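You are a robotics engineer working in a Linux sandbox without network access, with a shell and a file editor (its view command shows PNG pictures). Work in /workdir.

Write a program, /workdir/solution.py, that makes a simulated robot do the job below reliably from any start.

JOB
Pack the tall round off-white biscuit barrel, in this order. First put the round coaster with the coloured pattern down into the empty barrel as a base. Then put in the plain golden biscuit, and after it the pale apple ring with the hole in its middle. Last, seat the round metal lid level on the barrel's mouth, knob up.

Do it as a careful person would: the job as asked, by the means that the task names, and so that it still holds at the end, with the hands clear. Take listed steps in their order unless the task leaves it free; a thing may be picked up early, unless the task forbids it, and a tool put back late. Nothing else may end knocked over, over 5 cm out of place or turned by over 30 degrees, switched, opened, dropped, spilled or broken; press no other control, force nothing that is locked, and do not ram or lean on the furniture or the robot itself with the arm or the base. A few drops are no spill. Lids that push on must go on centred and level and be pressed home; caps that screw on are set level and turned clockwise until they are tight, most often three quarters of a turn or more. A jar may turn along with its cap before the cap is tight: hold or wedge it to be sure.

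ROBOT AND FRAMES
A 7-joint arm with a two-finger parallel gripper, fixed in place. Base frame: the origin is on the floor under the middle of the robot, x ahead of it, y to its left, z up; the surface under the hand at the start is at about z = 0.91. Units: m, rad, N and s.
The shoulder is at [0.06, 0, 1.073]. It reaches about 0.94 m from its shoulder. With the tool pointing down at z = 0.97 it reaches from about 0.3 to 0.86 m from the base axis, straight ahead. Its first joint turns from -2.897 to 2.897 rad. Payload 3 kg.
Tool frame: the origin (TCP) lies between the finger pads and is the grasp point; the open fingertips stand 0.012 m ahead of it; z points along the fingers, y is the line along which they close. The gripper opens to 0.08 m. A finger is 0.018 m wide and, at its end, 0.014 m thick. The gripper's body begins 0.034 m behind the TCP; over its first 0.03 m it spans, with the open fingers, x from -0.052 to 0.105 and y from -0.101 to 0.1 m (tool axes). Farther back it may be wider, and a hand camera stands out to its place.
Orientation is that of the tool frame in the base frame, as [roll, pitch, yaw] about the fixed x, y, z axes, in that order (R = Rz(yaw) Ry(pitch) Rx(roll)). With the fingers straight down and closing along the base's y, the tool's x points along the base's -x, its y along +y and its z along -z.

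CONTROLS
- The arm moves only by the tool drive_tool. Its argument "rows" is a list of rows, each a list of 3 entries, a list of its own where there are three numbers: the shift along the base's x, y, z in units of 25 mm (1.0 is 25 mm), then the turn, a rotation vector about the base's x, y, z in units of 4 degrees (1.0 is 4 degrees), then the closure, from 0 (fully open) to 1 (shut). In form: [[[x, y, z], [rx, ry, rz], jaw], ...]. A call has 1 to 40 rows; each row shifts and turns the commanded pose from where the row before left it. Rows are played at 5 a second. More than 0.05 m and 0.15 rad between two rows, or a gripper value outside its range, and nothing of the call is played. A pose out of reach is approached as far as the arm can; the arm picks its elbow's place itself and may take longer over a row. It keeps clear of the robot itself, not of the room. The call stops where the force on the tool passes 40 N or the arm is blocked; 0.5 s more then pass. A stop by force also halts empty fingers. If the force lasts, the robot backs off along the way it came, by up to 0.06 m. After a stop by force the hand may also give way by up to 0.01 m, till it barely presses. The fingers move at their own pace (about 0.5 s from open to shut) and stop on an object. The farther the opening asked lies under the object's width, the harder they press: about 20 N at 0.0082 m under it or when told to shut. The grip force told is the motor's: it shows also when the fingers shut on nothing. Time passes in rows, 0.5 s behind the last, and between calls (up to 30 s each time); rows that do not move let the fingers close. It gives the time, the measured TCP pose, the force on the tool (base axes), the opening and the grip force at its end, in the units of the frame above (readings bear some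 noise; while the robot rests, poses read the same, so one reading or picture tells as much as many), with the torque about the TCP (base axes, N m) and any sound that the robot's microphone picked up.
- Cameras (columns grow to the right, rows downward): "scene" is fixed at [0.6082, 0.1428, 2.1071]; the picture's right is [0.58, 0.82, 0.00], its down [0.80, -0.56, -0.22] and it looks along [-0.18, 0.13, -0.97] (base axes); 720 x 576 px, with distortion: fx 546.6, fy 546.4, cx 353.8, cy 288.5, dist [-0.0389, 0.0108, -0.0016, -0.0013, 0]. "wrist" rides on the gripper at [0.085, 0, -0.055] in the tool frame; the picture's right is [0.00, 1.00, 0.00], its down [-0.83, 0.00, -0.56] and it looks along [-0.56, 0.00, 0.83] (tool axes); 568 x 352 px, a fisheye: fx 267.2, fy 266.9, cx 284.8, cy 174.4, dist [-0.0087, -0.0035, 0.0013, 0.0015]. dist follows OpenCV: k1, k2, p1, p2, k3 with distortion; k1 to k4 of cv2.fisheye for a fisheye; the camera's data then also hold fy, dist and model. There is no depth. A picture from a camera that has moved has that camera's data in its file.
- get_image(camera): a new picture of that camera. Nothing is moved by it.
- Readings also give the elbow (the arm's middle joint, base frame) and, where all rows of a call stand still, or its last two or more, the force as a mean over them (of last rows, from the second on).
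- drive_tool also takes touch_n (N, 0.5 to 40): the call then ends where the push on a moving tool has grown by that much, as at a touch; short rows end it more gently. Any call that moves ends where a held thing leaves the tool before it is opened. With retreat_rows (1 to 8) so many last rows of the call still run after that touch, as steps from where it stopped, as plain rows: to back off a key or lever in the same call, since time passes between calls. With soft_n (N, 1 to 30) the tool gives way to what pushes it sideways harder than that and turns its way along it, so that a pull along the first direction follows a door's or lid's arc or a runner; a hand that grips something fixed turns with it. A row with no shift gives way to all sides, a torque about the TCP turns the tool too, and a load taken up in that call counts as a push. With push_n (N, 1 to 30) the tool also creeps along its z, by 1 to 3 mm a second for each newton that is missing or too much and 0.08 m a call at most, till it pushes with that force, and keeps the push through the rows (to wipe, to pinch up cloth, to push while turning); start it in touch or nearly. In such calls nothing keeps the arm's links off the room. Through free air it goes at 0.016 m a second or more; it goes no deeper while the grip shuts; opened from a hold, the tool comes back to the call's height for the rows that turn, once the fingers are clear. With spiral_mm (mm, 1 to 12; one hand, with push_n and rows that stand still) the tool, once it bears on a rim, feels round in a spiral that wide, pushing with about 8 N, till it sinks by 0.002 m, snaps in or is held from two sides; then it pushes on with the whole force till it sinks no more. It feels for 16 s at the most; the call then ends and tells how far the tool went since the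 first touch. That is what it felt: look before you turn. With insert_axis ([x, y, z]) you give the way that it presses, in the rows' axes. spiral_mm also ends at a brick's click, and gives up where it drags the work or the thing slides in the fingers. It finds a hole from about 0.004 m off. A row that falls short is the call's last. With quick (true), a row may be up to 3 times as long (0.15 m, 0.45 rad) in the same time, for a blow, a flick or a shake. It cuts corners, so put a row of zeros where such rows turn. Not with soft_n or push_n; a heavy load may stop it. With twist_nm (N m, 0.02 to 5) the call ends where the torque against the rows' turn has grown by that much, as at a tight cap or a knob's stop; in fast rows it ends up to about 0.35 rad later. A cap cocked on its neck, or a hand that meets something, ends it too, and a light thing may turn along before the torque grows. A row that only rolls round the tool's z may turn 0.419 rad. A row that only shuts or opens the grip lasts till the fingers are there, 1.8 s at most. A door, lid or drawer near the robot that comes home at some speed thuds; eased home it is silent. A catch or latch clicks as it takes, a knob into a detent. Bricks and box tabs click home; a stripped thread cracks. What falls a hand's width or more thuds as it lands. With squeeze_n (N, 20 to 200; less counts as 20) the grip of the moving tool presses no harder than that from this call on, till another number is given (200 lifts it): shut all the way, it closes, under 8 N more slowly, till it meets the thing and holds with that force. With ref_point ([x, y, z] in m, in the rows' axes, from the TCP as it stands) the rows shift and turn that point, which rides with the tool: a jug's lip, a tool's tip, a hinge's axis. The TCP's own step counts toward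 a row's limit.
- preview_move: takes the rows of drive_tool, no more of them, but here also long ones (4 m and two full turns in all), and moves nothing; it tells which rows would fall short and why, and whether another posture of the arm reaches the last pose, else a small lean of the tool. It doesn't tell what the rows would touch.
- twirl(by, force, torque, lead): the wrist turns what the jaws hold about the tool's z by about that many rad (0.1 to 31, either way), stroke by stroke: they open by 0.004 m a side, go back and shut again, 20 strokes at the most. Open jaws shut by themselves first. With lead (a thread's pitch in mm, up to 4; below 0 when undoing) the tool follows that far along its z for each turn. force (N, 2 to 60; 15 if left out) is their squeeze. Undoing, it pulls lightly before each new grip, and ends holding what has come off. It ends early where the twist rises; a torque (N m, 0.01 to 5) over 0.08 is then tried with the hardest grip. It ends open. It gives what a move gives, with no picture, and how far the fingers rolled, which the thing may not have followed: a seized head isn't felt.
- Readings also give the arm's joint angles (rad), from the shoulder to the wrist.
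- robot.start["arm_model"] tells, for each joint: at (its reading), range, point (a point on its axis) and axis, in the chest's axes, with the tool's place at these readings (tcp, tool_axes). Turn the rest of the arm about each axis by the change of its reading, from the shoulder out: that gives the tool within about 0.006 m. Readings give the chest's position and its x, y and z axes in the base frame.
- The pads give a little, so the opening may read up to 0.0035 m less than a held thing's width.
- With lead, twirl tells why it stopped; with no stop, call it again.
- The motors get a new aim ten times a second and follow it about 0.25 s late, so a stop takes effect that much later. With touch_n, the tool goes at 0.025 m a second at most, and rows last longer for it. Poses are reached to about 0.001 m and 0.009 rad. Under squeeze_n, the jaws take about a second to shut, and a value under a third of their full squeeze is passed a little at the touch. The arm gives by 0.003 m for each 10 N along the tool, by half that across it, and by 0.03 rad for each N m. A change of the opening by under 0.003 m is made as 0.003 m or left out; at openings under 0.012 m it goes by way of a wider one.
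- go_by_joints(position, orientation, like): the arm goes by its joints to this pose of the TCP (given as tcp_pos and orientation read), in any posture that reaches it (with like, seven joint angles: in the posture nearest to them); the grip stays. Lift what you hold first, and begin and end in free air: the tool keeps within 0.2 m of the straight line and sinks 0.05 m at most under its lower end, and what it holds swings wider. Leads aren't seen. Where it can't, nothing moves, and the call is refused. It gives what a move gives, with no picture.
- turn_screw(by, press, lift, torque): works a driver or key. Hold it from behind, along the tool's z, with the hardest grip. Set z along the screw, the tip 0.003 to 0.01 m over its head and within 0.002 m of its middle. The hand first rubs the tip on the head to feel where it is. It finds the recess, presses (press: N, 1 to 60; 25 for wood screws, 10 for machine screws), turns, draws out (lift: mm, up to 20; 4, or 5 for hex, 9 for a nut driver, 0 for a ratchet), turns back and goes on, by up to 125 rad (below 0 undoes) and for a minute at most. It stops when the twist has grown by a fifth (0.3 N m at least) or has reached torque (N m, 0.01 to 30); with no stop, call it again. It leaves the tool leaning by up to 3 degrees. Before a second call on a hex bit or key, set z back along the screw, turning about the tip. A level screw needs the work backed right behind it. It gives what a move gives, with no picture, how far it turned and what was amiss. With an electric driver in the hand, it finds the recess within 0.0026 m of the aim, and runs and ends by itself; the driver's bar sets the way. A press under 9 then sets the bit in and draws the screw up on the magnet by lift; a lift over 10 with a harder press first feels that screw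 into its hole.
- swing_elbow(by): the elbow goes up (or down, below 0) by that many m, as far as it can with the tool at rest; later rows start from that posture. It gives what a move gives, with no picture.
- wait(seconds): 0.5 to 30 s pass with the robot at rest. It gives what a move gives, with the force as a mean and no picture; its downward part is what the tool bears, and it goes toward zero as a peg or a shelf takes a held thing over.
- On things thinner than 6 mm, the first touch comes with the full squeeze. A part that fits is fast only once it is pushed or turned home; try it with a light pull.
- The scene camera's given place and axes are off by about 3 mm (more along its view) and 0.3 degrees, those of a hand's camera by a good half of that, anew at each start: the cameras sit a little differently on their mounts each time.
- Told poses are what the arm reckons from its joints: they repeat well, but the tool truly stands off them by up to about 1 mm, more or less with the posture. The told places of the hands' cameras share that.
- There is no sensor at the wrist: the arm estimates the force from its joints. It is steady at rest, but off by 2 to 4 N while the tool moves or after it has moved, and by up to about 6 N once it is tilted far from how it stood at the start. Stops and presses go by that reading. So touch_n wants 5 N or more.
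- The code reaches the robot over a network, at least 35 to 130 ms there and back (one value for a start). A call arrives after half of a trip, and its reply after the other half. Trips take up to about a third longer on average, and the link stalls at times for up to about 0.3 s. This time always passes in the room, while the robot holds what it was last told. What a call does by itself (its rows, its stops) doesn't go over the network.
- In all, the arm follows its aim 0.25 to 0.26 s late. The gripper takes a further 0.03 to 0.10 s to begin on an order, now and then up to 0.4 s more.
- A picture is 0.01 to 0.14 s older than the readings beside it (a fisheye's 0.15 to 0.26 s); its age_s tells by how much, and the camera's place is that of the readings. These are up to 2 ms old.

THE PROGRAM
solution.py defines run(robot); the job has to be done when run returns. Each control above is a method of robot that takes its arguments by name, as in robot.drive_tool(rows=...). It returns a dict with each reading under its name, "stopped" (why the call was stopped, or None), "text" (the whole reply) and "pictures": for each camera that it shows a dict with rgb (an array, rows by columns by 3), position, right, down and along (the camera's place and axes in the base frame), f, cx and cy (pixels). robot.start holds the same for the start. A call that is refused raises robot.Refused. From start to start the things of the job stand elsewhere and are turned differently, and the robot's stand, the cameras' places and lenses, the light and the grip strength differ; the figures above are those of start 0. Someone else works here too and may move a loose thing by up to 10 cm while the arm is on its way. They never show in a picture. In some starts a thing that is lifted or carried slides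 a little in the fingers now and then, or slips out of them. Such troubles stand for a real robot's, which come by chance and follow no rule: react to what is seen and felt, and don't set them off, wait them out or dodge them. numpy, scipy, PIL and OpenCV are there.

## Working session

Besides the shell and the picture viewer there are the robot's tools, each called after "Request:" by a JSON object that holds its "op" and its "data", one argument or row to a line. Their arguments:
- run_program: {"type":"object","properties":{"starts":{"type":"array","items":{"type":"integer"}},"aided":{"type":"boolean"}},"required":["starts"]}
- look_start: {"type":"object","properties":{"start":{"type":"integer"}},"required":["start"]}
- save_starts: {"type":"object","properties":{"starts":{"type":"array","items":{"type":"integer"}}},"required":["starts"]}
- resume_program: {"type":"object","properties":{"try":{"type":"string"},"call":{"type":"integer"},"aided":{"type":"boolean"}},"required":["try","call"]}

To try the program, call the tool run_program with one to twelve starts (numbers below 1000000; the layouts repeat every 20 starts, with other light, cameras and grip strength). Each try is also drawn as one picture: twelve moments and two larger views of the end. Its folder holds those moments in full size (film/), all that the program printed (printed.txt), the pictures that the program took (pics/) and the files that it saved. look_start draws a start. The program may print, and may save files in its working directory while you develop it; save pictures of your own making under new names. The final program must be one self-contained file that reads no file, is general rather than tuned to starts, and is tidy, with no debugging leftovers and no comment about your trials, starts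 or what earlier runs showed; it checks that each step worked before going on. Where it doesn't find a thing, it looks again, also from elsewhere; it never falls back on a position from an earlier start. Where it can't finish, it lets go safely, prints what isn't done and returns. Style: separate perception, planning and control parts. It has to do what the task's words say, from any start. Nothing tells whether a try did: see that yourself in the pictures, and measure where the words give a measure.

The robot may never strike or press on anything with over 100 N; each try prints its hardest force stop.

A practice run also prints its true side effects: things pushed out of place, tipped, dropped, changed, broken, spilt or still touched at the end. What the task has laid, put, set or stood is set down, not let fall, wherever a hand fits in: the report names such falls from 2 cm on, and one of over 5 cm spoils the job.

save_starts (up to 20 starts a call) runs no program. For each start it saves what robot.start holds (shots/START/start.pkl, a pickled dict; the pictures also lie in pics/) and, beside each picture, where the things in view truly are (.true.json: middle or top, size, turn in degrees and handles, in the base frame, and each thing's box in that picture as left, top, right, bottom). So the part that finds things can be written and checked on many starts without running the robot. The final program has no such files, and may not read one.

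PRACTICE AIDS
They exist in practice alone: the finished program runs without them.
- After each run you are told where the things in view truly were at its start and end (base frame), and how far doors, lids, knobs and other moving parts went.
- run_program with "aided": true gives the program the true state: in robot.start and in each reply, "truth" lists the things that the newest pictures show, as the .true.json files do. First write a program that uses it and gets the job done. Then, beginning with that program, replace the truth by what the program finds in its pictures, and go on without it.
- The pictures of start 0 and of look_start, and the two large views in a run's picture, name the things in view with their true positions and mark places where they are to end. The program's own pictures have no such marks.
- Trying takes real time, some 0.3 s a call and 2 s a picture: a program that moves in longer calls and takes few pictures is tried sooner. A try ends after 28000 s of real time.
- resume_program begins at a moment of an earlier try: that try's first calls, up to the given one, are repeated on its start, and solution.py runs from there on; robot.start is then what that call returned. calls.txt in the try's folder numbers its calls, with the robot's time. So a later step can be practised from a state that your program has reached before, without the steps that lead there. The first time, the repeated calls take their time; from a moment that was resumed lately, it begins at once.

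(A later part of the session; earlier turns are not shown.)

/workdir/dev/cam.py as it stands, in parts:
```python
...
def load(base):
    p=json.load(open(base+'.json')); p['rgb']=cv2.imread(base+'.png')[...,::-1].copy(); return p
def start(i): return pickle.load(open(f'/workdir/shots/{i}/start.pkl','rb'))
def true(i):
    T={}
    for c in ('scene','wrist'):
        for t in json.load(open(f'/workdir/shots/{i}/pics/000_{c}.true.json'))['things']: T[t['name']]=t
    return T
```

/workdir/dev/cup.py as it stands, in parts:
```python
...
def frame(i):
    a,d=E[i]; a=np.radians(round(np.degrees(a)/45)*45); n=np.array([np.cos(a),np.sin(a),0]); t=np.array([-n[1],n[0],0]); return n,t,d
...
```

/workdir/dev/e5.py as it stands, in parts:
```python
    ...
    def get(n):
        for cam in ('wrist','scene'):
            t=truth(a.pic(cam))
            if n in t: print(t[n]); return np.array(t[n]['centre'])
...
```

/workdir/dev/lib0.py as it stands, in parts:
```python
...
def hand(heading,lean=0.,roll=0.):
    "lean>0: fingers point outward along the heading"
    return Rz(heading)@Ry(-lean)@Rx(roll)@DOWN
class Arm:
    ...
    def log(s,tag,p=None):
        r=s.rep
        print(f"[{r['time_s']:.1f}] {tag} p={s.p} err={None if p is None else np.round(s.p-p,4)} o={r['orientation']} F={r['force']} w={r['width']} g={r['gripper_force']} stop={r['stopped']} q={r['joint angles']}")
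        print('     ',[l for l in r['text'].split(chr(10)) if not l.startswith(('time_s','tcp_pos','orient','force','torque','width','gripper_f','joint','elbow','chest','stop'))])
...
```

View /workdir/pics/a.png

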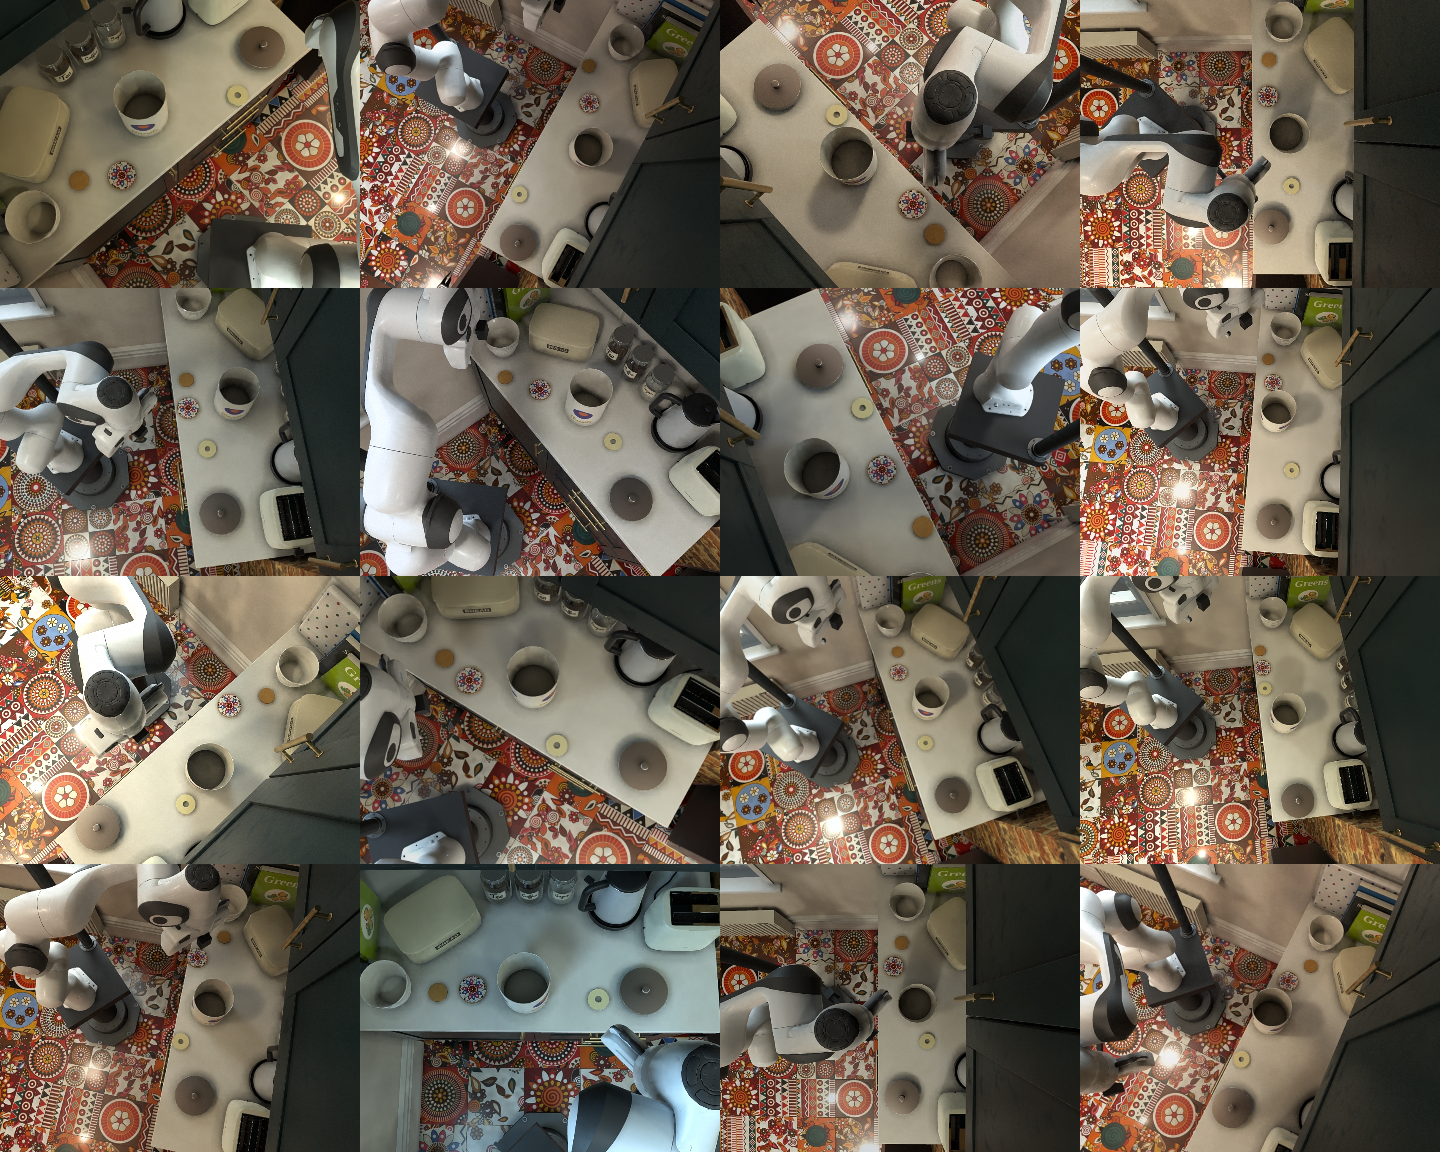

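```bash
cd /workdir/dev; cat > p0.py <<'EOF'
"""Pack the biscuit barrel: coaster, biscuit, apple ring, then the lid.

The coaster is wider than the jaws, so it is drawn part way over the counter's
edge and pinched by its faces. The hand does not fit into the barrel, so each
thing is let go as deep inside the mouth as the fingers reach.

Parts: measures and poses, perception, planning, control, the job's steps.
All places are in the robot's base frame, in metres and radians.
"""
from dataclasses import dataclass, replace

import cv2
import numpy as np
from scipy import ndimage
from scipy.spatial.transform import Rotation

# =============================================================================
# Measures and poses
# =============================================================================

COUNTER_Z = 0.91
UP = np.array([0.0, 0.0, 1.0])


@dataclass(frozen=True)
class Shape:
    """An upright cylinder: its radius, and its side's span above its foot."""
    name: str
    radius: float
    low: float
    high: float


COASTER = Shape("coaster", 0.046, 0.0, 0.006)
BISCUIT = Shape("biscuit", 0.031, 0.0, 0.008)
RING = Shape("apple ring", 0.034, 0.0, 0.008)
LID = Shape("lid", 0.0765, 0.008, 0.026)
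BARREL = Shape("barrel", 0.074, 0.0, 0.18)
THINGS = (BARREL, LID, COASTER, BISCUIT, RING)

RING_HOLE = 0.009
KNOB = Shape("knob", 0.013, LID.high, 0.048)
BARREL_WALL = 0.003
BARREL_FLOOR_Z = COUNTER_Z + 0.004
RIM_Z = COUNTER_Z + BARREL.high

JAW_SPAN = 0.08
FINGERTIP = 0.012
FINGERS_DOWN = np.diag([-1.0, 1.0, -1.0])


def bearing(angle):
    """Level unit vector(s) at the given angle(s) from the base's x."""
    angle = np.asarray(angle, float)
    return np.stack([np.cos(angle), np.sin(angle), np.zeros_like(angle)], -1)


def angle_of(vector):
    return float(np.arctan2(vector[1], vector[0]))


def at_height(point, z):
    return np.array([point[0], point[1], z])


def gap(a, b):
    """Level distance between two points."""
    return float(np.hypot(a[0] - b[0], a[1] - b[1]))


def turn(rotvec):
    return Rotation.from_rotvec(rotvec).as_matrix()


@dataclass(frozen=True)
class Pose:
    """A pose of the hand.

    With no lean the fingers point down and the hand camera looks along
    `heading`. `lean` is a level vector: the fingers swing towards it by its
    length. The heading is kept unwrapped, so blends respect the wrist's range.
    """
    point: np.ndarray
    heading: float
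    lean: np.ndarray

    @property
    def axes(self):
        return turn(np.cross(self.lean, UP)) @ turn(self.heading * UP) @ FINGERS_DOWN

    @classmethod
    def from_axes(cls, point, axes):
        z = axes[:, 2]
        sideways = np.hypot(z[0], z[1])
        lean = at_height(z, 0.0) * np.arctan2(sideways, -z[2]) / max(sideways, 1e-9)
        upright = turn(np.cross(lean, UP)).T @ axes
        return cls(np.array(point, float), wrist_heading(angle_of(-upright[:, 0]), point), lean)

    def at(self, point):
        return replace(self, point=np.array(point, float))

    def shifted(self, offset):
        return self.at(self.point + offset)

    def blend(self, other, share):
        return Pose(self.point + share * (other.point - self.point),
                    self.heading + share * (other.heading - self.heading),
                    self.lean + share * (other.lean - self.lean))

    def carry(self, local):
        """Base-frame places of points given in the tool frame."""
        return np.asarray(local) @ self.axes.T + self.point


def wrist_heading(heading, point):
    """The heading, unwrapped into the one turn that the wrist's range lies in."""
    middle = angle_of(point) + np.pi / 4
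    return middle + (heading - middle + np.pi) % (2 * np.pi) - np.pi


def box_corners(x, y, z):
    return np.array([[a, b, c] for a in x for b in y for c in z])


EOF
cat > p1.py <<'EOF'
# =============================================================================
# Perception
# =============================================================================

CELL = 0.002


@dataclass(frozen=True)
class Edge:
    """The counter's front edge: a line `distance` from the base's axis."""
    angle: float
    distance: float

    @property
    def inward(self):
        return bearing(self.angle)

    @property
    def left(self):
        return bearing(self.angle + np.pi / 2)

    def depth(self, points):
        return np.asarray(points) @ self.inward - self.distance

    def side(self, points):
        return np.asarray(points) @ self.left

    def point(self, depth, side, z=COUNTER_Z):
        depth, side = np.broadcast_arrays(depth, side)
        return ((self.distance + depth)[..., None] * self.inward
                + side[..., None] * self.left + z * UP)


class View:
    """One picture, read at places in the room.

    Colours are logarithmic (lightness, red-green, yellow-blue), so that
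    differences do not depend on exposure or colour cast.
    """

    def __init__(self, picture):
        self.position = np.array(picture["position"], float)
        u, _, vt = np.linalg.svd([picture["right"], picture["down"], picture["along"]])
        self.axes = u @ vt
        self.focal = np.array([picture["f"], picture.get("fy", picture["f"])])
        self.middle = np.array([picture["cx"], picture["cy"]])
        self.lens = np.array(picture.get("dist", np.zeros(5)), float)
        self.fisheye = picture.get("model") == "fisheye"
        rgb = cv2.GaussianBlur(np.asarray(picture["rgb"], np.float32), (0, 0), 0.7)
        r, g, b = np.moveaxis(np.log(rgb + 8), -1, 0)
        self.colours = np.dstack([(r + g + b) / 3, r - g, (r + g) / 2 - b])
        self.clear = np.ones(r.shape, np.uint8)
        if self.fisheye:
            rows, columns = np.indices(r.shape)
            self.clear[np.hypot(columns - self.middle[0], rows - self.middle[1])
                       > 0.49 * r.shape[1]] = 0

    def project(self, points):
        x, y, z = np.moveaxis((np.asarray(points) - self.position) @ self.axes.T, -1, 0)
        if self.fisheye:
            r = np.hypot(x, y) + 1e-12
            theta = np.minimum(np.arctan2(r, z), 1.5)
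            scale = theta * np.polyval([*self.lens[::-1], 1], theta ** 2) / r
            plane = np.stack([x * scale, y * scale], -1)
        else:
            k1, k2, p1, p2, k3 = self.lens
            x, y = (np.clip(v / np.maximum(z, 1e-3), -1.5, 1.5) for v in (x, y))
            r2 = x * x + y * y
            scale = np.polyval([k3, k2, k1, 1], r2)
            plane = np.stack([x * scale + 2 * p1 * x * y + p2 * (r2 + 2 * x * x),
                              y * scale + p1 * (r2 + 2 * y * y) + 2 * p2 * x * y], -1)
        return plane * self.focal + self.middle

    def read_pixels(self, pixels):
        """Colours at the pixels, and whether each is in clear view."""
        shape = pixels.shape[:-1]
        grid = pixels.reshape(shape[0], -1, 2).astype(np.float32)
        colours = cv2.remap(self.colours, grid, None, cv2.INTER_LINEAR,
                            borderMode=cv2.BORDER_REPLICATE)
        clear = cv2.remap(self.clear, grid, None, cv2.INTER_NEAREST)
        return colours.reshape(*shape, 3), clear.reshape(shape) > 0

    def read(self, points):
        return self.read_pixels(self.project(points))

    def hide(self, points, margin=3):
        """Leave out the part of the picture that a convex body covers."""
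        hull = cv2.convexHull(np.round(self.project(points)).astype(np.int32))
        cv2.fillConvexPoly(self.clear, hull, 0)
        cv2.polylines(self.clear, [hull], True, 0, 2 * margin)

    def hide_hand(self, pose, width):
        for sign in (-1, 1):
            inner = width / 2
            tip = box_corners((-0.010, 0.010), (sign * inner, sign * (inner + 0.014)),
                              (-0.008, FINGERTIP))
            root = box_corners((-0.011, 0.011), (sign * (inner + 0.008), sign * (inner + 0.028)),
                               (-0.040, -0.024))
            self.hide(pose.carry(np.vstack([tip, root])))
        for y in np.arange(-0.11, 0.11, 0.02):
            self.hide(pose.carry(box_corners((-0.03, 0.02), (y, y + 0.02), (-0.07, -0.034))))


def circle(centre, radius, count=72):
    """Points on level circles; `radius` may be an array, which adds a first axis."""
    spokes = bearing(np.arange(count) * 2 * np.pi / count)
    return np.asarray(centre) + np.asarray(radius)[..., None, None] * spokes


def colour_slopes(colours, blur=1.0):
    """Per cell of a map: size of the colour gradient and its doubled direction."""
    d0 = ndimage.gaussian_filter(colours, (blur, blur, 0), (1, 0, 0))
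    d1 = ndimage.gaussian_filter(colours, (blur, blur, 0), (0, 1, 0))
    doubled = ((d0 + 1j * d1) ** 2).sum(-1)
    return np.sqrt(np.abs(doubled)), doubled / (np.abs(doubled) + 1e-12)


def find_edge(view):
    """The counter's front edge: plain and light beyond it, busy or dark before it."""
    step = 2 * CELL
    x, y = np.meshgrid(np.arange(-0.2, 1.1, step), np.arange(-1.0, 1.0, step), indexing="ij")
    colours, clear = view.read(np.dstack([x, y, np.full_like(x, COUNTER_Z)]))
    slope, _ = colour_slopes(colours)
    smooth = clear & (slope < 0.03) & (np.hypot(x, y) < 1.0)
    if not smooth.any():
        return None
    plain = smooth & (colours[..., 0] > np.percentile(colours[smooth, 0], 85) - 0.6)
    maps = np.dstack([plain, clear & ~plain, clear * np.minimum(slope / 0.08, 1)]).astype(np.float32)
    distances, sides = np.arange(0.25, 0.85, step), np.arange(-0.5, 0.5, 2 * step)
    best, best_score = None, 0.15
    for angle in np.radians(np.arange(-80, 80, 0.5)):
        places = Edge(angle, 0.0).point(distances[:, None], sides)
        cells = ((places[..., 1::-1] - [y[0, 0], x[0, 0]]) / step).astype(np.float32)
        beyond, before, border = np.moveaxis(cv2.remap(maps, cells, None, cv2.INTER_LINEAR), -1, 0)
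        score = (beyond[8:] * before[:-8] * border[4:-4]).mean(1)
        if score.max() > best_score:
            best, best_score = Edge(angle, distances[score.argmax() + 4]), score.max()
    return best and (fit_edge(view, best, 0.0, 0.4) or best)


def fit_outline(view, outline, values, reach, priors=None):
    """Move a modelled outline onto the colour steps in the picture.

    `outline(values)` gives its points and the direction across it at each;
    `reach` is how far off it may be. Returns the values, the share of the
    visible outline that lies on a step, and the share that is visible.
    """
    values = start = np.array(values, float)
    stiffness = np.zeros(len(values)) if priors is None else 1 / np.array(priors) ** 2
    for span in (reach, reach / 2, 0.003, 0.002):
        points, across = outline(values)
        pixels = view.project(points)
        along = view.project(points + 1e-4 * np.cross(UP, across)) - pixels
        normals = along[:, ::-1] * [1, -1] / np.linalg.norm(along, axis=1, keepdims=True)
        per_metre = np.abs(((view.project(points + 1e-4 * across) - pixels) * normals).sum(1)) / 1e-4
        window = np.maximum(span * per_metre, 1.5)
        offsets = np.arange(-np.ceil(window.max()) - 3, np.ceil(window.max()) + 3.1, 0.5)
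        colours, clear = view.read_pixels(pixels[:, None] + offsets[:, None] * normals[:, None])
        steps = np.linalg.norm(ndimage.gaussian_filter(colours, (0.7, 1.6, 0), (0, 1, 0)), axis=-1)
        clear = ndimage.minimum_filter1d(clear, 7, axis=1)
        seen = clear[:, len(offsets) // 2]
        merit = np.sqrt(steps) * clear * np.exp(-0.5 * (offsets / window[:, None]) ** 2)
        merit[:, 1:-1] *= (steps[:, 1:-1] >= steps[:, :-2]) & (steps[:, 1:-1] >= steps[:, 2:])
        peak = merit[:, 1:-1].argmax(1) + 1
        before, top, after = (steps[np.arange(len(peak)), peak + k] for k in (-1, 0, 1))
        found = offsets[peak] + np.clip(0.25 * (after - before) / (2 * top - before - after + 1e-9), -0.5, 0.5)
        trust = seen * np.clip(top / 0.012 - 0.3, 0, 1)
        if (trust > 0).sum() < 12:
            return values, 0.0, seen.mean()
        slopes = np.stack([((view.project(outline(values + 1e-4 * unit)[0]) - pixels) * normals).sum(1)
                           for unit in np.eye(len(values))], 1) / 1e-4
        change = np.zeros(len(values))
        for scale in (1.0, 0.6, 0.4, 0.3, 0.3):
            weights = trust / (1 + ((found - slopes @ change) / np.maximum(scale * window, 0.6)) ** 2) ** 2
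            normal = slopes.T @ (weights[:, None] * slopes) + np.diag(stiffness + 1.0)
            change = np.linalg.solve(normal, slopes.T @ (weights * found) + stiffness * (start - values))
        values = values + change
    on_step = np.abs(found - slopes @ change) < np.maximum(0.0012 * per_metre, 1.0)
    return values, float((trust * on_step).sum() / seen.sum()), float(seen.mean())


def fit_edge(view, edge, side, half_length):
    """The edge made exact round the given place along it, or None."""
    sides = np.linspace(-half_length, half_length, 120)

    def outline(values):
        return (edge.point(values[0] + values[1] * sides, side + sides),
                np.tile(edge.inward, (len(sides), 1)))

    (shift, slant), support, seen = fit_outline(view, outline, [0.0, 0.0], 0.015)
    if support * seen < 0.3:
        return None
    angle = edge.angle - np.arctan(slant)
    return Edge(angle, float(edge.point(shift, side) @ bearing(angle)))


def silhouette(view, shape, foot, count=96):
    """The outline that a camera sees of a thing standing at `foot`."""
    spokes = circle(np.zeros(3), 1.0, count)
    facing = spokes @ (view.position - foot) > shape.radius
    if shape is BARREL:
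        radii, heights = shape.radius - BARREL_WALL * facing, np.full(count, shape.high)
    else:
        radii, heights = np.full(count, shape.radius), np.where(facing, shape.low, shape.high)
    return radii[:, None] * spokes + heights[:, None] * UP, spokes


def fit_thing(view, shape, foot, reach=0.008):
    """The thing's foot made exact, with the outline's support and visible share."""
    points, spokes = silhouette(view, shape, foot)

    def outline(values):
        return at_height(values, foot[2]) + points + values[2] * spokes, spokes

    values, support, seen = fit_outline(view, outline, [foot[0], foot[1], 0.0], reach,
                                        priors=[1.0, 1.0, 0.0003])
    return at_height(values, foot[2]), support, seen, values[2]


def round_places(view, shape, middle, edge, half_depth, half_side, count):
    """Feet at which an outline of the thing's size stands out most, best first."""
    pad = shape.radius + 0.01
    depths = edge.depth(middle) + np.arange(-half_depth - pad, half_depth + pad, CELL)
    sides = edge.side(middle) + np.arange(-half_side - pad, half_side + pad, CELL)
    places = edge.point(depths[:, None], sides, middle[2] + shape.high)
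    colours, clear = view.read(places)
    slope, direction = colour_slopes(colours)
    field = direction * slope / (slope + 0.02) * ndimage.minimum_filter(clear, 5)
    span = np.arange(-int(pad / CELL), int(pad / CELL) + 1) * CELL
    offsets = span[:, None] + 1j * span
    band = np.exp(-0.5 * ((np.abs(offsets) - shape.radius) / CELL) ** 2)
    kernel = band * np.exp(2j * np.angle(offsets)) / band.sum()
    score = sum(cv2.filter2D(part(field).astype(np.float32), -1, part(kernel).astype(np.float32),
                             borderType=cv2.BORDER_CONSTANT) for part in (np.real, np.imag))
    peaks = (score == ndimage.maximum_filter(score, 9)) & (score > 0.1) & (depths[:, None] > -0.01)
    order = np.argsort(-score[peaks])[:count]
    return [at_height(place, middle[2]) for place in places[peaks][order]]


def median_colour(view, points):
    colours, clear = view.read(points)
    return np.median(colours[clear], axis=0) if clear.sum() > 8 else np.full(3, np.nan)


def appearance(view, shape, foot, edge):
    """A thing's colour against the counter round it, and how varied it is."""
    top = foot + shape.high * UP
    around = circle(at_height(foot, COUNTER_Z), shape.radius + np.array([0.015, 0.025, 0.035]))
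    counter = median_colour(view, around[edge.depth(around) > 0.005])
    if shape is BARREL:
        face = circle(at_height(foot, BARREL_FLOOR_Z), np.linspace(0.01, 0.066, 8)).reshape(-1, 3)
        share = (top[2] - BARREL_FLOOR_Z) / (view.position[2] - BARREL_FLOOR_Z)
        at_mouth = face + share * (view.position - face)
        face = face[np.linalg.norm(at_mouth - top, axis=1) < shape.radius - 0.008]
    else:
        face = circle(top, shape.radius * np.linspace(0.45, 0.85, 5)).reshape(-1, 3)
    if len(face) < 20:
        return np.full(3, np.nan), np.nan, np.nan
    colours, clear = view.read(face)
    if clear.sum() < 20:
        return np.full(3, np.nan), np.nan, np.nan
    colour = np.median(colours[clear], axis=0)
    variety = np.median(np.linalg.norm(colours[clear] - colour, axis=1))
    core = median_colour(view, circle(top, np.array([0.002, 0.004]), 12))
    return colour - counter, variety, np.linalg.norm(core - colour)


EOF
cat > t1.py <<'EOF'
import sys,pickle,time
exec(open('p0.py').read()+open('p1.py').read())
from cam import start,true
np.set_printoptions(precision=2,suppress=True,linewidth=200)
N={BARREL:'biscuit barrel',LID:'biscuit barrel lid',COASTER:'coaster',BISCUIT:'biscuit',RING:'apple ring'}
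E=pickle.load(open('edges.pkl','rb'))
data=[]
for i in range(60):
    s=start(i); T=true(i)
    v=View(s['pictures']['scene']); w=View(s['pictures']['wrist'])
    w.hide_hand(Pose.from_axes(s['tcp_pos'],Rotation.from_euler('xyz',s['orientation']).as_matrix()),s['width'])
    e=find_edge(v); e2=find_edge(w)
    f=lambda e:e and '(%.1f %.3f)'%(np.degrees(e.angle-E[i%20][0]),e.distance-E[i%20][1])
    print(i,f(e),f(e2),end='; ')
    for cam,vv in (('s',v),('w',w)):
      for sh in THINGS:
        tp=np.array(T[N[sh]]['centre'])
        for k,p in enumerate(round_places(vv,sh,e.point(0.17,0.),e,0.2,0.7,6)):
            q,sup,seen,dr=fit_thing(vv,sh,p)
            data.append((i,cam,sh.name,k,gap(q,tp),sup,seen,dr,*appearance(vv,sh,q,e),q-tp))
pickle.dump(data,open('d1.pkl','wb'))
EOF
time python3 t1.py
```

```text
0 (-0.1 -0.002) (-0.2 -0.003); 1 (0.1 -0.002) (-0.5 -0.013); 2 (-0.0 -0.001) (0.1 -0.014); 3 (-0.2 -0.003) (0.1 -0.009); 4 (-0.1 -0.003) (-0.0 -0.015); 5 (0.1 -0.001) (0.1 -0.015); 6 (-0.1 0.001) (-0.0 -0.012); 7 (-0.1 -0.002) (0.0 -0.010); 8 (0.1 -0.002) (-0.2 -0.007); 9 (0.0 -0.002) (-0.1 -0.005); 10 (0.2 -0.002) (0.2 -0.012); 11 (0.1 -0.003) (0.1 -0.018); 12 (0.1 -0.002) (0.0 -0.013); 13 (0.1 -0.002) (-0.1 -0.012); 14 (1.2 0.004) (0.3 -0.012); 15 (-0.2 -0.001) (0.0 -0.007); 16 (-0.1 -0.001) (-0.0 -0.008); 17 (0.1 -0.002) (0.0 -0.033); 18 (-0.0 -0.002) (-0.0 -0.016); 19 (0.2 -0.000) (0.0 0.002); 20 (-0.1 -0.004) (0.1 -0.016); 21 (-0.3 -0.001) (-0.1 -0.026); 22 (0.3 -0.009) (-0.2 -0.014); 23 (0.5 -0.005) (0.1 -0.004); 24 (0.3 0.000) (0.1 -0.021); 25 (0.2 -0.014) (-0.1 -0.028); 26 (-0.0 0.003) (-0.2 -0.016); 27 (-0.3 -0.003) (-0.2 -0.028); 28 (0.3 -0.004) (0.3 -0.020); 29 (-0.1 -0.001) (-0.1 -0.009); 30 (0.2 0.006) (0.3 -0.013); 31 (0.1 -0.003) (0.5 -0.013); 32 (-0.2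 -0.004) (0.0 -0.012); 33 (-0.1 0.009) (-0.1 -0.009); 34 (0.1 -0.007) (0.1 -0.012); 35 (-0.5 0.002) (-0.3 -0.011); 36 (-0.1 -0.001) (-0.2 -0.008); 37 (0.7 -0.016) (-0.1 -0.032); 38 (0.0 -0.006) (-0.1 -0.011); 39 (0.1 0.006) (0.3 0.004); 40 (0.2 0.005) (-0.2 -0.001); 41 (-0.4 0.000) (-0.2 -0.021); 42 (-0.0 -0.004) (-0.2 -0.021); 43 (0.4 -0.004) (0.0 -0.010); 44 (0.0 0.001) (0.1 -0.009); 45 (0.5 -0.008) (-0.1 -0.015); 46 (-0.1 -0.001) (-0.1 -0.015); 47 (-0.1 -0.006) (-0.3 -0.019); 48 (0.0 -0.000) (-0.1 -0.020); 49 (-0.1 0.013) (-0.0 -0.002); 50 (0.1 -0.004) (0.1 -0.002); 51 (0.6 -0.002) (0.4 -0.026); 52 (-0.0 -0.001) (-0.1 -0.018); 53 (0.2 0.000) (-0.0 -0.016); 54 (0.5 -0.003) (0.1 -0.013); 55 (-0.3 -0.005) (-0.2 -0.019); 56 (-0.1 -0.000) (-0.2 -0.003); 57 (0.5 -0.011) (0.1 -0.028); 58 (0.1 -0.011) (-0.2 -0.009); 59 (0.5 0.011) (0.1 -0.002); 
real	1m10.861s
user	1m10.009s
sys	0m1.795s
```

```bash
cd /workdir/dev; cat > t2.py <<'EOF'
import pickle,numpy as np
np.set_printoptions(precision=2,suppress=True,linewidth=200)
D=pickle.load(open('d1.pkl','rb'))
for cam in 'sw':
  for n in ('barrel','lid','coaster','biscuit','apple ring'):
    d=[x for x in D if x[1]==cam and x[2]==n]
    tr={}
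    for x in d:
        if x[4]<0.015 and x[0] not in tr: tr[x[0]]=x
    t=list(tr.values())
    F=np.array([[x[3],x[4]*1000,x[5],x[6],x[7]*1000,*x[8],x[9],x[10]] for x in t])
    print(cam,n,len(t),'missing',sorted(set(range(60))-set(tr)),'nan',np.isnan(F).any(1).sum())
    print('   rank err sup seen dr L a b var core'); 
    for p in (0,10,50,90,100): print('   ',p,np.nanpercentile(F,p,axis=0))
    fa=sorted([x for x in d if x[4]>0.015 and x[6]>0.5 and x[5]>0.45],key=lambda x:-x[5])
    for x in fa[:3]: print('     false',x[0],np.array([x[3],x[4]*1000,x[5],x[6],x[7]*1000,*x[8],x[9],x[10]]))
EOF
python3 t2.py
```

```text
s barrel 60 missing [] nan 0
   rank err sup seen dr L a b var core
    0 [ 0.    0.49  0.51  1.   -0.71 -1.3   0.02  0.05  0.04  0.  ]
    10 [ 0.    1.97  0.75  1.   -0.53 -1.14  0.04  0.08  0.06  0.02]
    50 [ 0.    4.52  0.87  1.   -0.22 -1.02  0.05  0.12  0.08  0.13]
    90 [ 1.    9.9   0.94  1.    0.12 -0.86  0.07  0.14  0.11  0.4 ]
    100 [ 1.   11.28  0.97  1.    0.24 -0.62  0.07  0.17  0.12  0.71]
     false 34 [  0.   442.73   0.71   1.    -0.16  -0.65   0.09   0.1    0.08   0.5 ]
     false 21 [  1.   442.34   0.68   1.     0.02  -0.69   0.1    0.08   0.08   0.34]
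     false 51 [  1.   413.81   0.67   1.    -0.1   -0.58   0.09   0.09   0.08   0.47]
s lid 59 missing [8] nan 0
   rank err sup seen dr L a b var core
    0 [ 0.    0.78  0.71  1.   -0.56 -0.89  0.05  0.03  0.05  0.01]
    10 [ 0.    1.62  0.74  1.   -0.36 -0.76  0.07  0.07  0.09  0.03]
    50 [ 1.    6.05  0.88  1.   -0.16 -0.57  0.09  0.09  0.14  0.09]
    90 [ 2.   10.8   0.97  1.   -0.06 -0.42  0.11  0.13  0.17  0.24]
    100 [ 3.   12.08  1.    1.    0.05 -0.21  0.14  0.18  0.21  0.8 ]
     false 22 [  5.   819.43   0.93   0.58   0.11  -0.67   0.05   0.1    0.17   0.39]
     false 5 [  0.   936.78   0.92   1.    -0.05   0.11   0.02   0.06   0.2    0.11]
     false 42 [  5.   817.71   0.9    0.51   0.06  -0.64   0.03   0.06   0.18   0.46]
s coaster 60 missing [] nan 0
   rank err sup seen dr L a b var core
    0 [ 0.    0.97  0.51  1.   -0.39 -0.36  0.02  0.    0.21  0.75]
    10 [ 0.    2.13  0.6   1.   -0.28 -0.3   0.03  0.01  0.23  0.89]
    50 [ 0.    5.51  0.75  1.    0.05 -0.26  0.05  0.02  0.28  1.02]
    90 [ 1.   10.83  0.89  1.    0.25 -0.22  0.07  0.02  0.34  1.19]
    100 [ 3.   14.38  0.95  1.    0.38 -0.18  0.08  0.04  0.35  1.38]
     false 53 [  0.   280.91   0.77   1.    -0.13  -0.43   0.03   0.06   0.09   0.12]
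     false 22 [  1.   234.74   0.74   0.76  -0.07  -0.33   0.04   0.08   0.15   0.13]
     false 32 [  1.   263.97   0.74   1.    -0.21  -0.45   0.04   0.06   0.17   0.13]
s biscuit 60 missing [] nan 0
   rank err sup seen dr L a b var core
    0 [ 0.    0.39  0.97  1.   -0.66 -0.65  0.25  0.61  0.02  0.  ]
    10 [ 0.    2.3   1.    1.   -0.58 -0.58  0.25  0.62  0.03  0.01]
    50 [ 0.    5.38  1.    1.   -0.49 -0.53  0.26  0.63  0.04  0.02]
    90 [ 0.   11.39  1.    1.   -0.37 -0.5   0.27  0.65  0.04  0.02]
    100 [ 0.   14.3   1.    1.   -0.21 -0.48  0.27  0.66  0.08  0.03]
     false 41 [  1.   647.73   0.82   1.     0.48  -0.05   0.03   0.23   0.01   0.76]
     false 47 [  1.   214.74   0.78   1.     0.33   0.02   0.02   0.22   0.02   0.54]
     false 54 [  5.   714.26   0.78   1.     0.06   0.37   0.05   0.03   0.25   0.26]
s apple ring 59 missing [14] nan 0
   rank err sup seen dr L a b var core
    0 [ 1.    0.54  0.61  1.   -0.56 -0.09  0.02  0.2   0.01  0.39]
    10 [ 1.    2.11  0.85  1.   -0.46 -0.08  0.03  0.21  0.01  0.46]
    50 [ 1.    5.4   1.    1.   -0.28 -0.05  0.03  0.23  0.01  0.57]
    90 [ 1.   10.64  1.    1.   -0.11 -0.03  0.03  0.24  0.02  0.68]
    100 [ 1.   13.34  1.    1.    0.01  0.02  0.03  0.25  0.09  0.94]
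     false 28 [  5.   173.78   0.82   1.    -0.01  -0.35   0.18   0.05   0.35   0.33]
     false 6 [  2.   820.6    0.8    1.     0.03   0.43   0.13  -0.48   0.36   0.55]
     false 59 [  2.   846.74   0.8    1.    -0.04  -0.05   0.01   0.3    0.66   0.87]
w barrel 58 missing [18, 21] nan 45
   rank err sup seen dr L a b var core
    0 [ 0.    0.39  0.55  0.4  -0.33 -1.2   0.04  0.1   0.06  0.16]
    10 [ 0.    1.34  0.72  0.8  -0.2  -1.17  0.05  0.11  0.06  0.25]
    50 [ 0.    2.81  0.85  1.    0.04 -1.08  0.05  0.12  0.11  0.67]
    90 [ 0.    5.12  0.92  1.    0.19 -0.79  0.06  0.15  0.12  0.79]
    100 [ 4.    7.22  0.97  1.    0.34 -0.68  0.07  0.16  0.13  0.83]
     false 54 [  5.   579.92   0.68   1.     0.      nan    nan    nan    nan    nan]
     false 47 [  2.   413.3    0.66   1.    -0.04    nan    nan    nan    nan    nan]
     false 29 [  3.   503.     0.64   0.58  -0.01    nan    nan    nan    nan    nan]
w lid 56 missing [7, 22, 29, 31] nan 1
   rank err sup seen dr L a b var core
    0 [ 0.    0.45  0.49  0.53 -0.6  -0.98  0.04  0.06  0.02  0.09]
    10 [ 0.    1.84  0.62  0.74 -0.49 -0.89  0.09  0.11  0.04  0.15]
    50 [ 0.    4.86  0.87  1.   -0.28 -0.71  0.12  0.15  0.09  0.24]
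    90 [ 0.    9.73  0.94  1.   -0.04 -0.59  0.16  0.21  0.17  0.47]
    100 [ 3.   13.66  0.98  1.    0.02 -0.48  0.17  0.24  0.21  0.56]
     false 28 [  2.   347.82   0.83   0.56   0.02   0.46  -0.04  -0.09   0.04    nan]
     false 24 [   2.   1025.31    0.75    1.      0.05    0.11    0.01    0.02    0.06    0.04]
     false 54 [   2.   1026.58    0.69    1.      0.07    0.08    0.01    0.01    0.1     0.04]
w coaster 51 missing [0, 12, 18, 20, 23, 32, 38, 40, 59] nan 2
   rank err sup seen dr L a b var core
    0 [ 0.    0.27  0.59  0.45 -0.09 -0.43  0.04 -0.    0.16  0.78]
    10 [ 0.    1.43  0.81  0.76 -0.02 -0.34  0.05  0.01  0.18  0.94]
    50 [ 0.    2.83  0.93  1.    0.06 -0.28  0.06  0.02  0.24  1.08]
    90 [ 1.    5.49  0.99  1.    0.12 -0.23  0.09  0.03  0.28  1.22]
    100 [ 5.    6.59  1.    1.    0.24 -0.17  0.11  0.04  0.32  1.3 ]
     false 31 [  2.   260.48   0.7    1.    -0.15  -0.32   0.03   0.08   0.21   0.12]
     false 52 [  3.   845.3    0.68   1.    -0.06  -0.11   0.01   0.06   0.06   0.08]
     false 30 [  3.   739.78   0.67   1.    -0.02   0.03   0.28   0.48   0.16   0.06]
w biscuit 41 missing [0, 2, 3, 12, 18, 20, 23, 25, 27, 30, 32, 37, 38, 42, 49, 50, 52, 55, 59] nan 0
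   rank err sup seen dr L a b var core
    0 [ 0.    1.05  0.46  0.49 -0.78 -0.64  0.24  0.57  0.02  0.01]
    10 [ 0.    2.12  0.57  0.84 -0.75 -0.57  0.25  0.61  0.02  0.01]
    50 [ 0.    3.53  1.    1.   -0.58 -0.53  0.26  0.62  0.04  0.02]
    90 [ 0.    5.65  1.    1.   -0.12 -0.48  0.27  0.65  0.05  0.05]
    100 [ 2.   12.88  1.    1.   -0.05 -0.41  0.28  0.65  0.07  0.06]
     false 35 [  2.   535.34   0.98   1.    -0.11  -0.05   0.03   0.23   0.02   0.3 ]
     false 46 [  1.   494.22   0.96   1.    -0.16  -0.07   0.03   0.22   0.03   0.41]
     false 9 [  1.   503.8    0.91   1.    -0.13  -0.06   0.03   0.23   0.01   0.47]
w apple ring 59 missing [4] nan 0
   rank err sup seen dr L a b var core
    0 [ 0.    0.44  0.71  1.   -0.46 -0.1   0.02  0.19  0.01  0.15]
    10 [ 0.    1.32  0.82  1.   -0.27 -0.09  0.02  0.21  0.01  0.31]
    50 [ 1.    4.22  0.94  1.   -0.12 -0.06  0.03  0.23  0.02  0.49]
    90 [ 1.2   6.46  0.99  1.    0.04 -0.04  0.03  0.24  0.03  0.63]
    100 [3.   9.01 1.   1.   0.16 0.04 0.03 0.25 0.05 0.77]
     false 37 [  0.   249.08   0.86   1.     0.09  -0.58   0.14  -0.33   0.15   0.95]
     false 48 [  3.   177.17   0.82   1.    -0.    -0.37   0.18   0.04   0.38   0.39]
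     false 53 [  4.   393.69   0.8    1.     0.04  -0.33   0.18   0.04   0.32   0.37]
```

```bash
cd /workdir; ls; ls dev; ls runs; cat dev/p0.py
```

```text
dev
pics
runs
shots
solution.py
start0
cam.py
cup.py
d1.pkl
e1.py
e2.py
e3.py
e4.py
e5.py
edge0.py
edges.pkl
k1.py
kin.py
lib0.py
mont.py
p0.py
p1.py
show.sh
t0.py
t1.py
t2.py
002_start19
003_start1
004_start1
005_start1
006_start1
007_start1
008_start1
"""Pack the biscuit barrel: coaster, biscuit, apple ring, then the lid.

The coaster is wider than the jaws, so it is drawn part way over the counter's
edge and pinched by its faces. The hand does not fit into the barrel, so each
thing is let go as deep inside the mouth as the fingers reach.

Parts: measures and poses, perception, planning, control, the job's steps.
All places are in the robot's base frame, in metres and radians.
"""
from dataclasses import dataclass, replace

import cv2
import numpy as np
from scipy import ndimage
from scipy.spatial.transform import Rotation

# =============================================================================
# Measures and poses
# =============================================================================

COUNTER_Z = 0.91
UP = np.array([0.0, 0.0, 1.0])


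@dataclass(frozen=True)
class Shape:
    """An upright cylinder: its radius, and its side's span above its foot."""
    name: str
    radius: float
    low: float
    high: float


COASTER = Shape("coaster", 0.046, 0.0, 0.006)
BISCUIT = Shape("biscuit", 0.031, 0.0, 0.008)
RING = Shape("apple ring", 0.034, 0.0, 0.008)
LID = Shape("lid", 0.0765, 0.008, 0.026)
BARREL = Shape("barrel", 0.074, 0.0, 0.18)
THINGS = (BARREL, LID, COASTER, BISCUIT, RING)

RING_HOLE = 0.009
KNOB = Shape("knob", 0.013, LID.high, 0.048)
BARREL_WALL = 0.003
BARREL_FLOOR_Z = COUNTER_Z + 0.004
RIM_Z = COUNTER_Z + BARREL.high

JAW_SPAN = 0.08
FINGERTIP = 0.012
FINGERS_DOWN = np.diag([-1.0, 1.0, -1.0])


def bearing(angle):
    """Level unit vector(s) at the given angle(s) from the base's x."""
    angle = np.asarray(angle, float)
    return np.stack([np.cos(angle), np.sin(angle), np.zeros_like(angle)], -1)


def angle_of(vector):
    return float(np.arctan2(vector[1], vector[0]))


def at_height(point, z):
    return np.array([point[0], point[1], z])


def gap(a, b):
    """Level distance between two points."""
    return float(np.hypot(a[0] - b[0], a[1] - b[1]))


def turn(rotvec):
    return Rotation.from_rotvec(rotvec).as_matrix()


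@dataclass(frozen=True)
class Pose:
    """A pose of the hand.

    With no lean the fingers point down and the hand camera looks along
    `heading`. `lean` is a level vector: the fingers swing towards it by its
    length. The heading is kept unwrapped, so blends respect the wrist's range.
    """
    point: np.ndarray
    heading: float
    lean: np.ndarray

    @property
    def axes(self):
        return turn(np.cross(self.lean, UP)) @ turn(self.heading * UP) @ FINGERS_DOWN

    @classmethod
    def from_axes(cls, point, axes):
        z = axes[:, 2]
        sideways = np.hypot(z[0], z[1])
        lean = at_height(z, 0.0) * np.arctan2(sideways, -z[2]) / max(sideways, 1e-9)
        upright = turn(np.cross(lean, UP)).T @ axes
        return cls(np.array(point, float), wrist_heading(angle_of(-upright[:, 0]), point), lean)

    def at(self, point):
        return replace(self, point=np.array(point, float))

    def shifted(self, offset):
        return self.at(self.point + offset)

    def blend(self, other, share):
        return Pose(self.point + share * (other.point - self.point),
                    self.heading + share * (other.heading - self.heading),
                    self.lean + share * (other.lean - self.lean))

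    def carry(self, local):
        """Base-frame places of points given in the tool frame."""
        return np.asarray(local) @ self.axes.T + self.point


def wrist_heading(heading, point):
    """The heading, unwrapped into the one turn that the wrist's range lies in."""
    middle = angle_of(point) + np.pi / 4
    return middle + (heading - middle + np.pi) % (2 * np.pi) - np.pi


def box_corners(x, y, z):
    return np.array([[a, b, c] for a in x for b in y for c in z])
```

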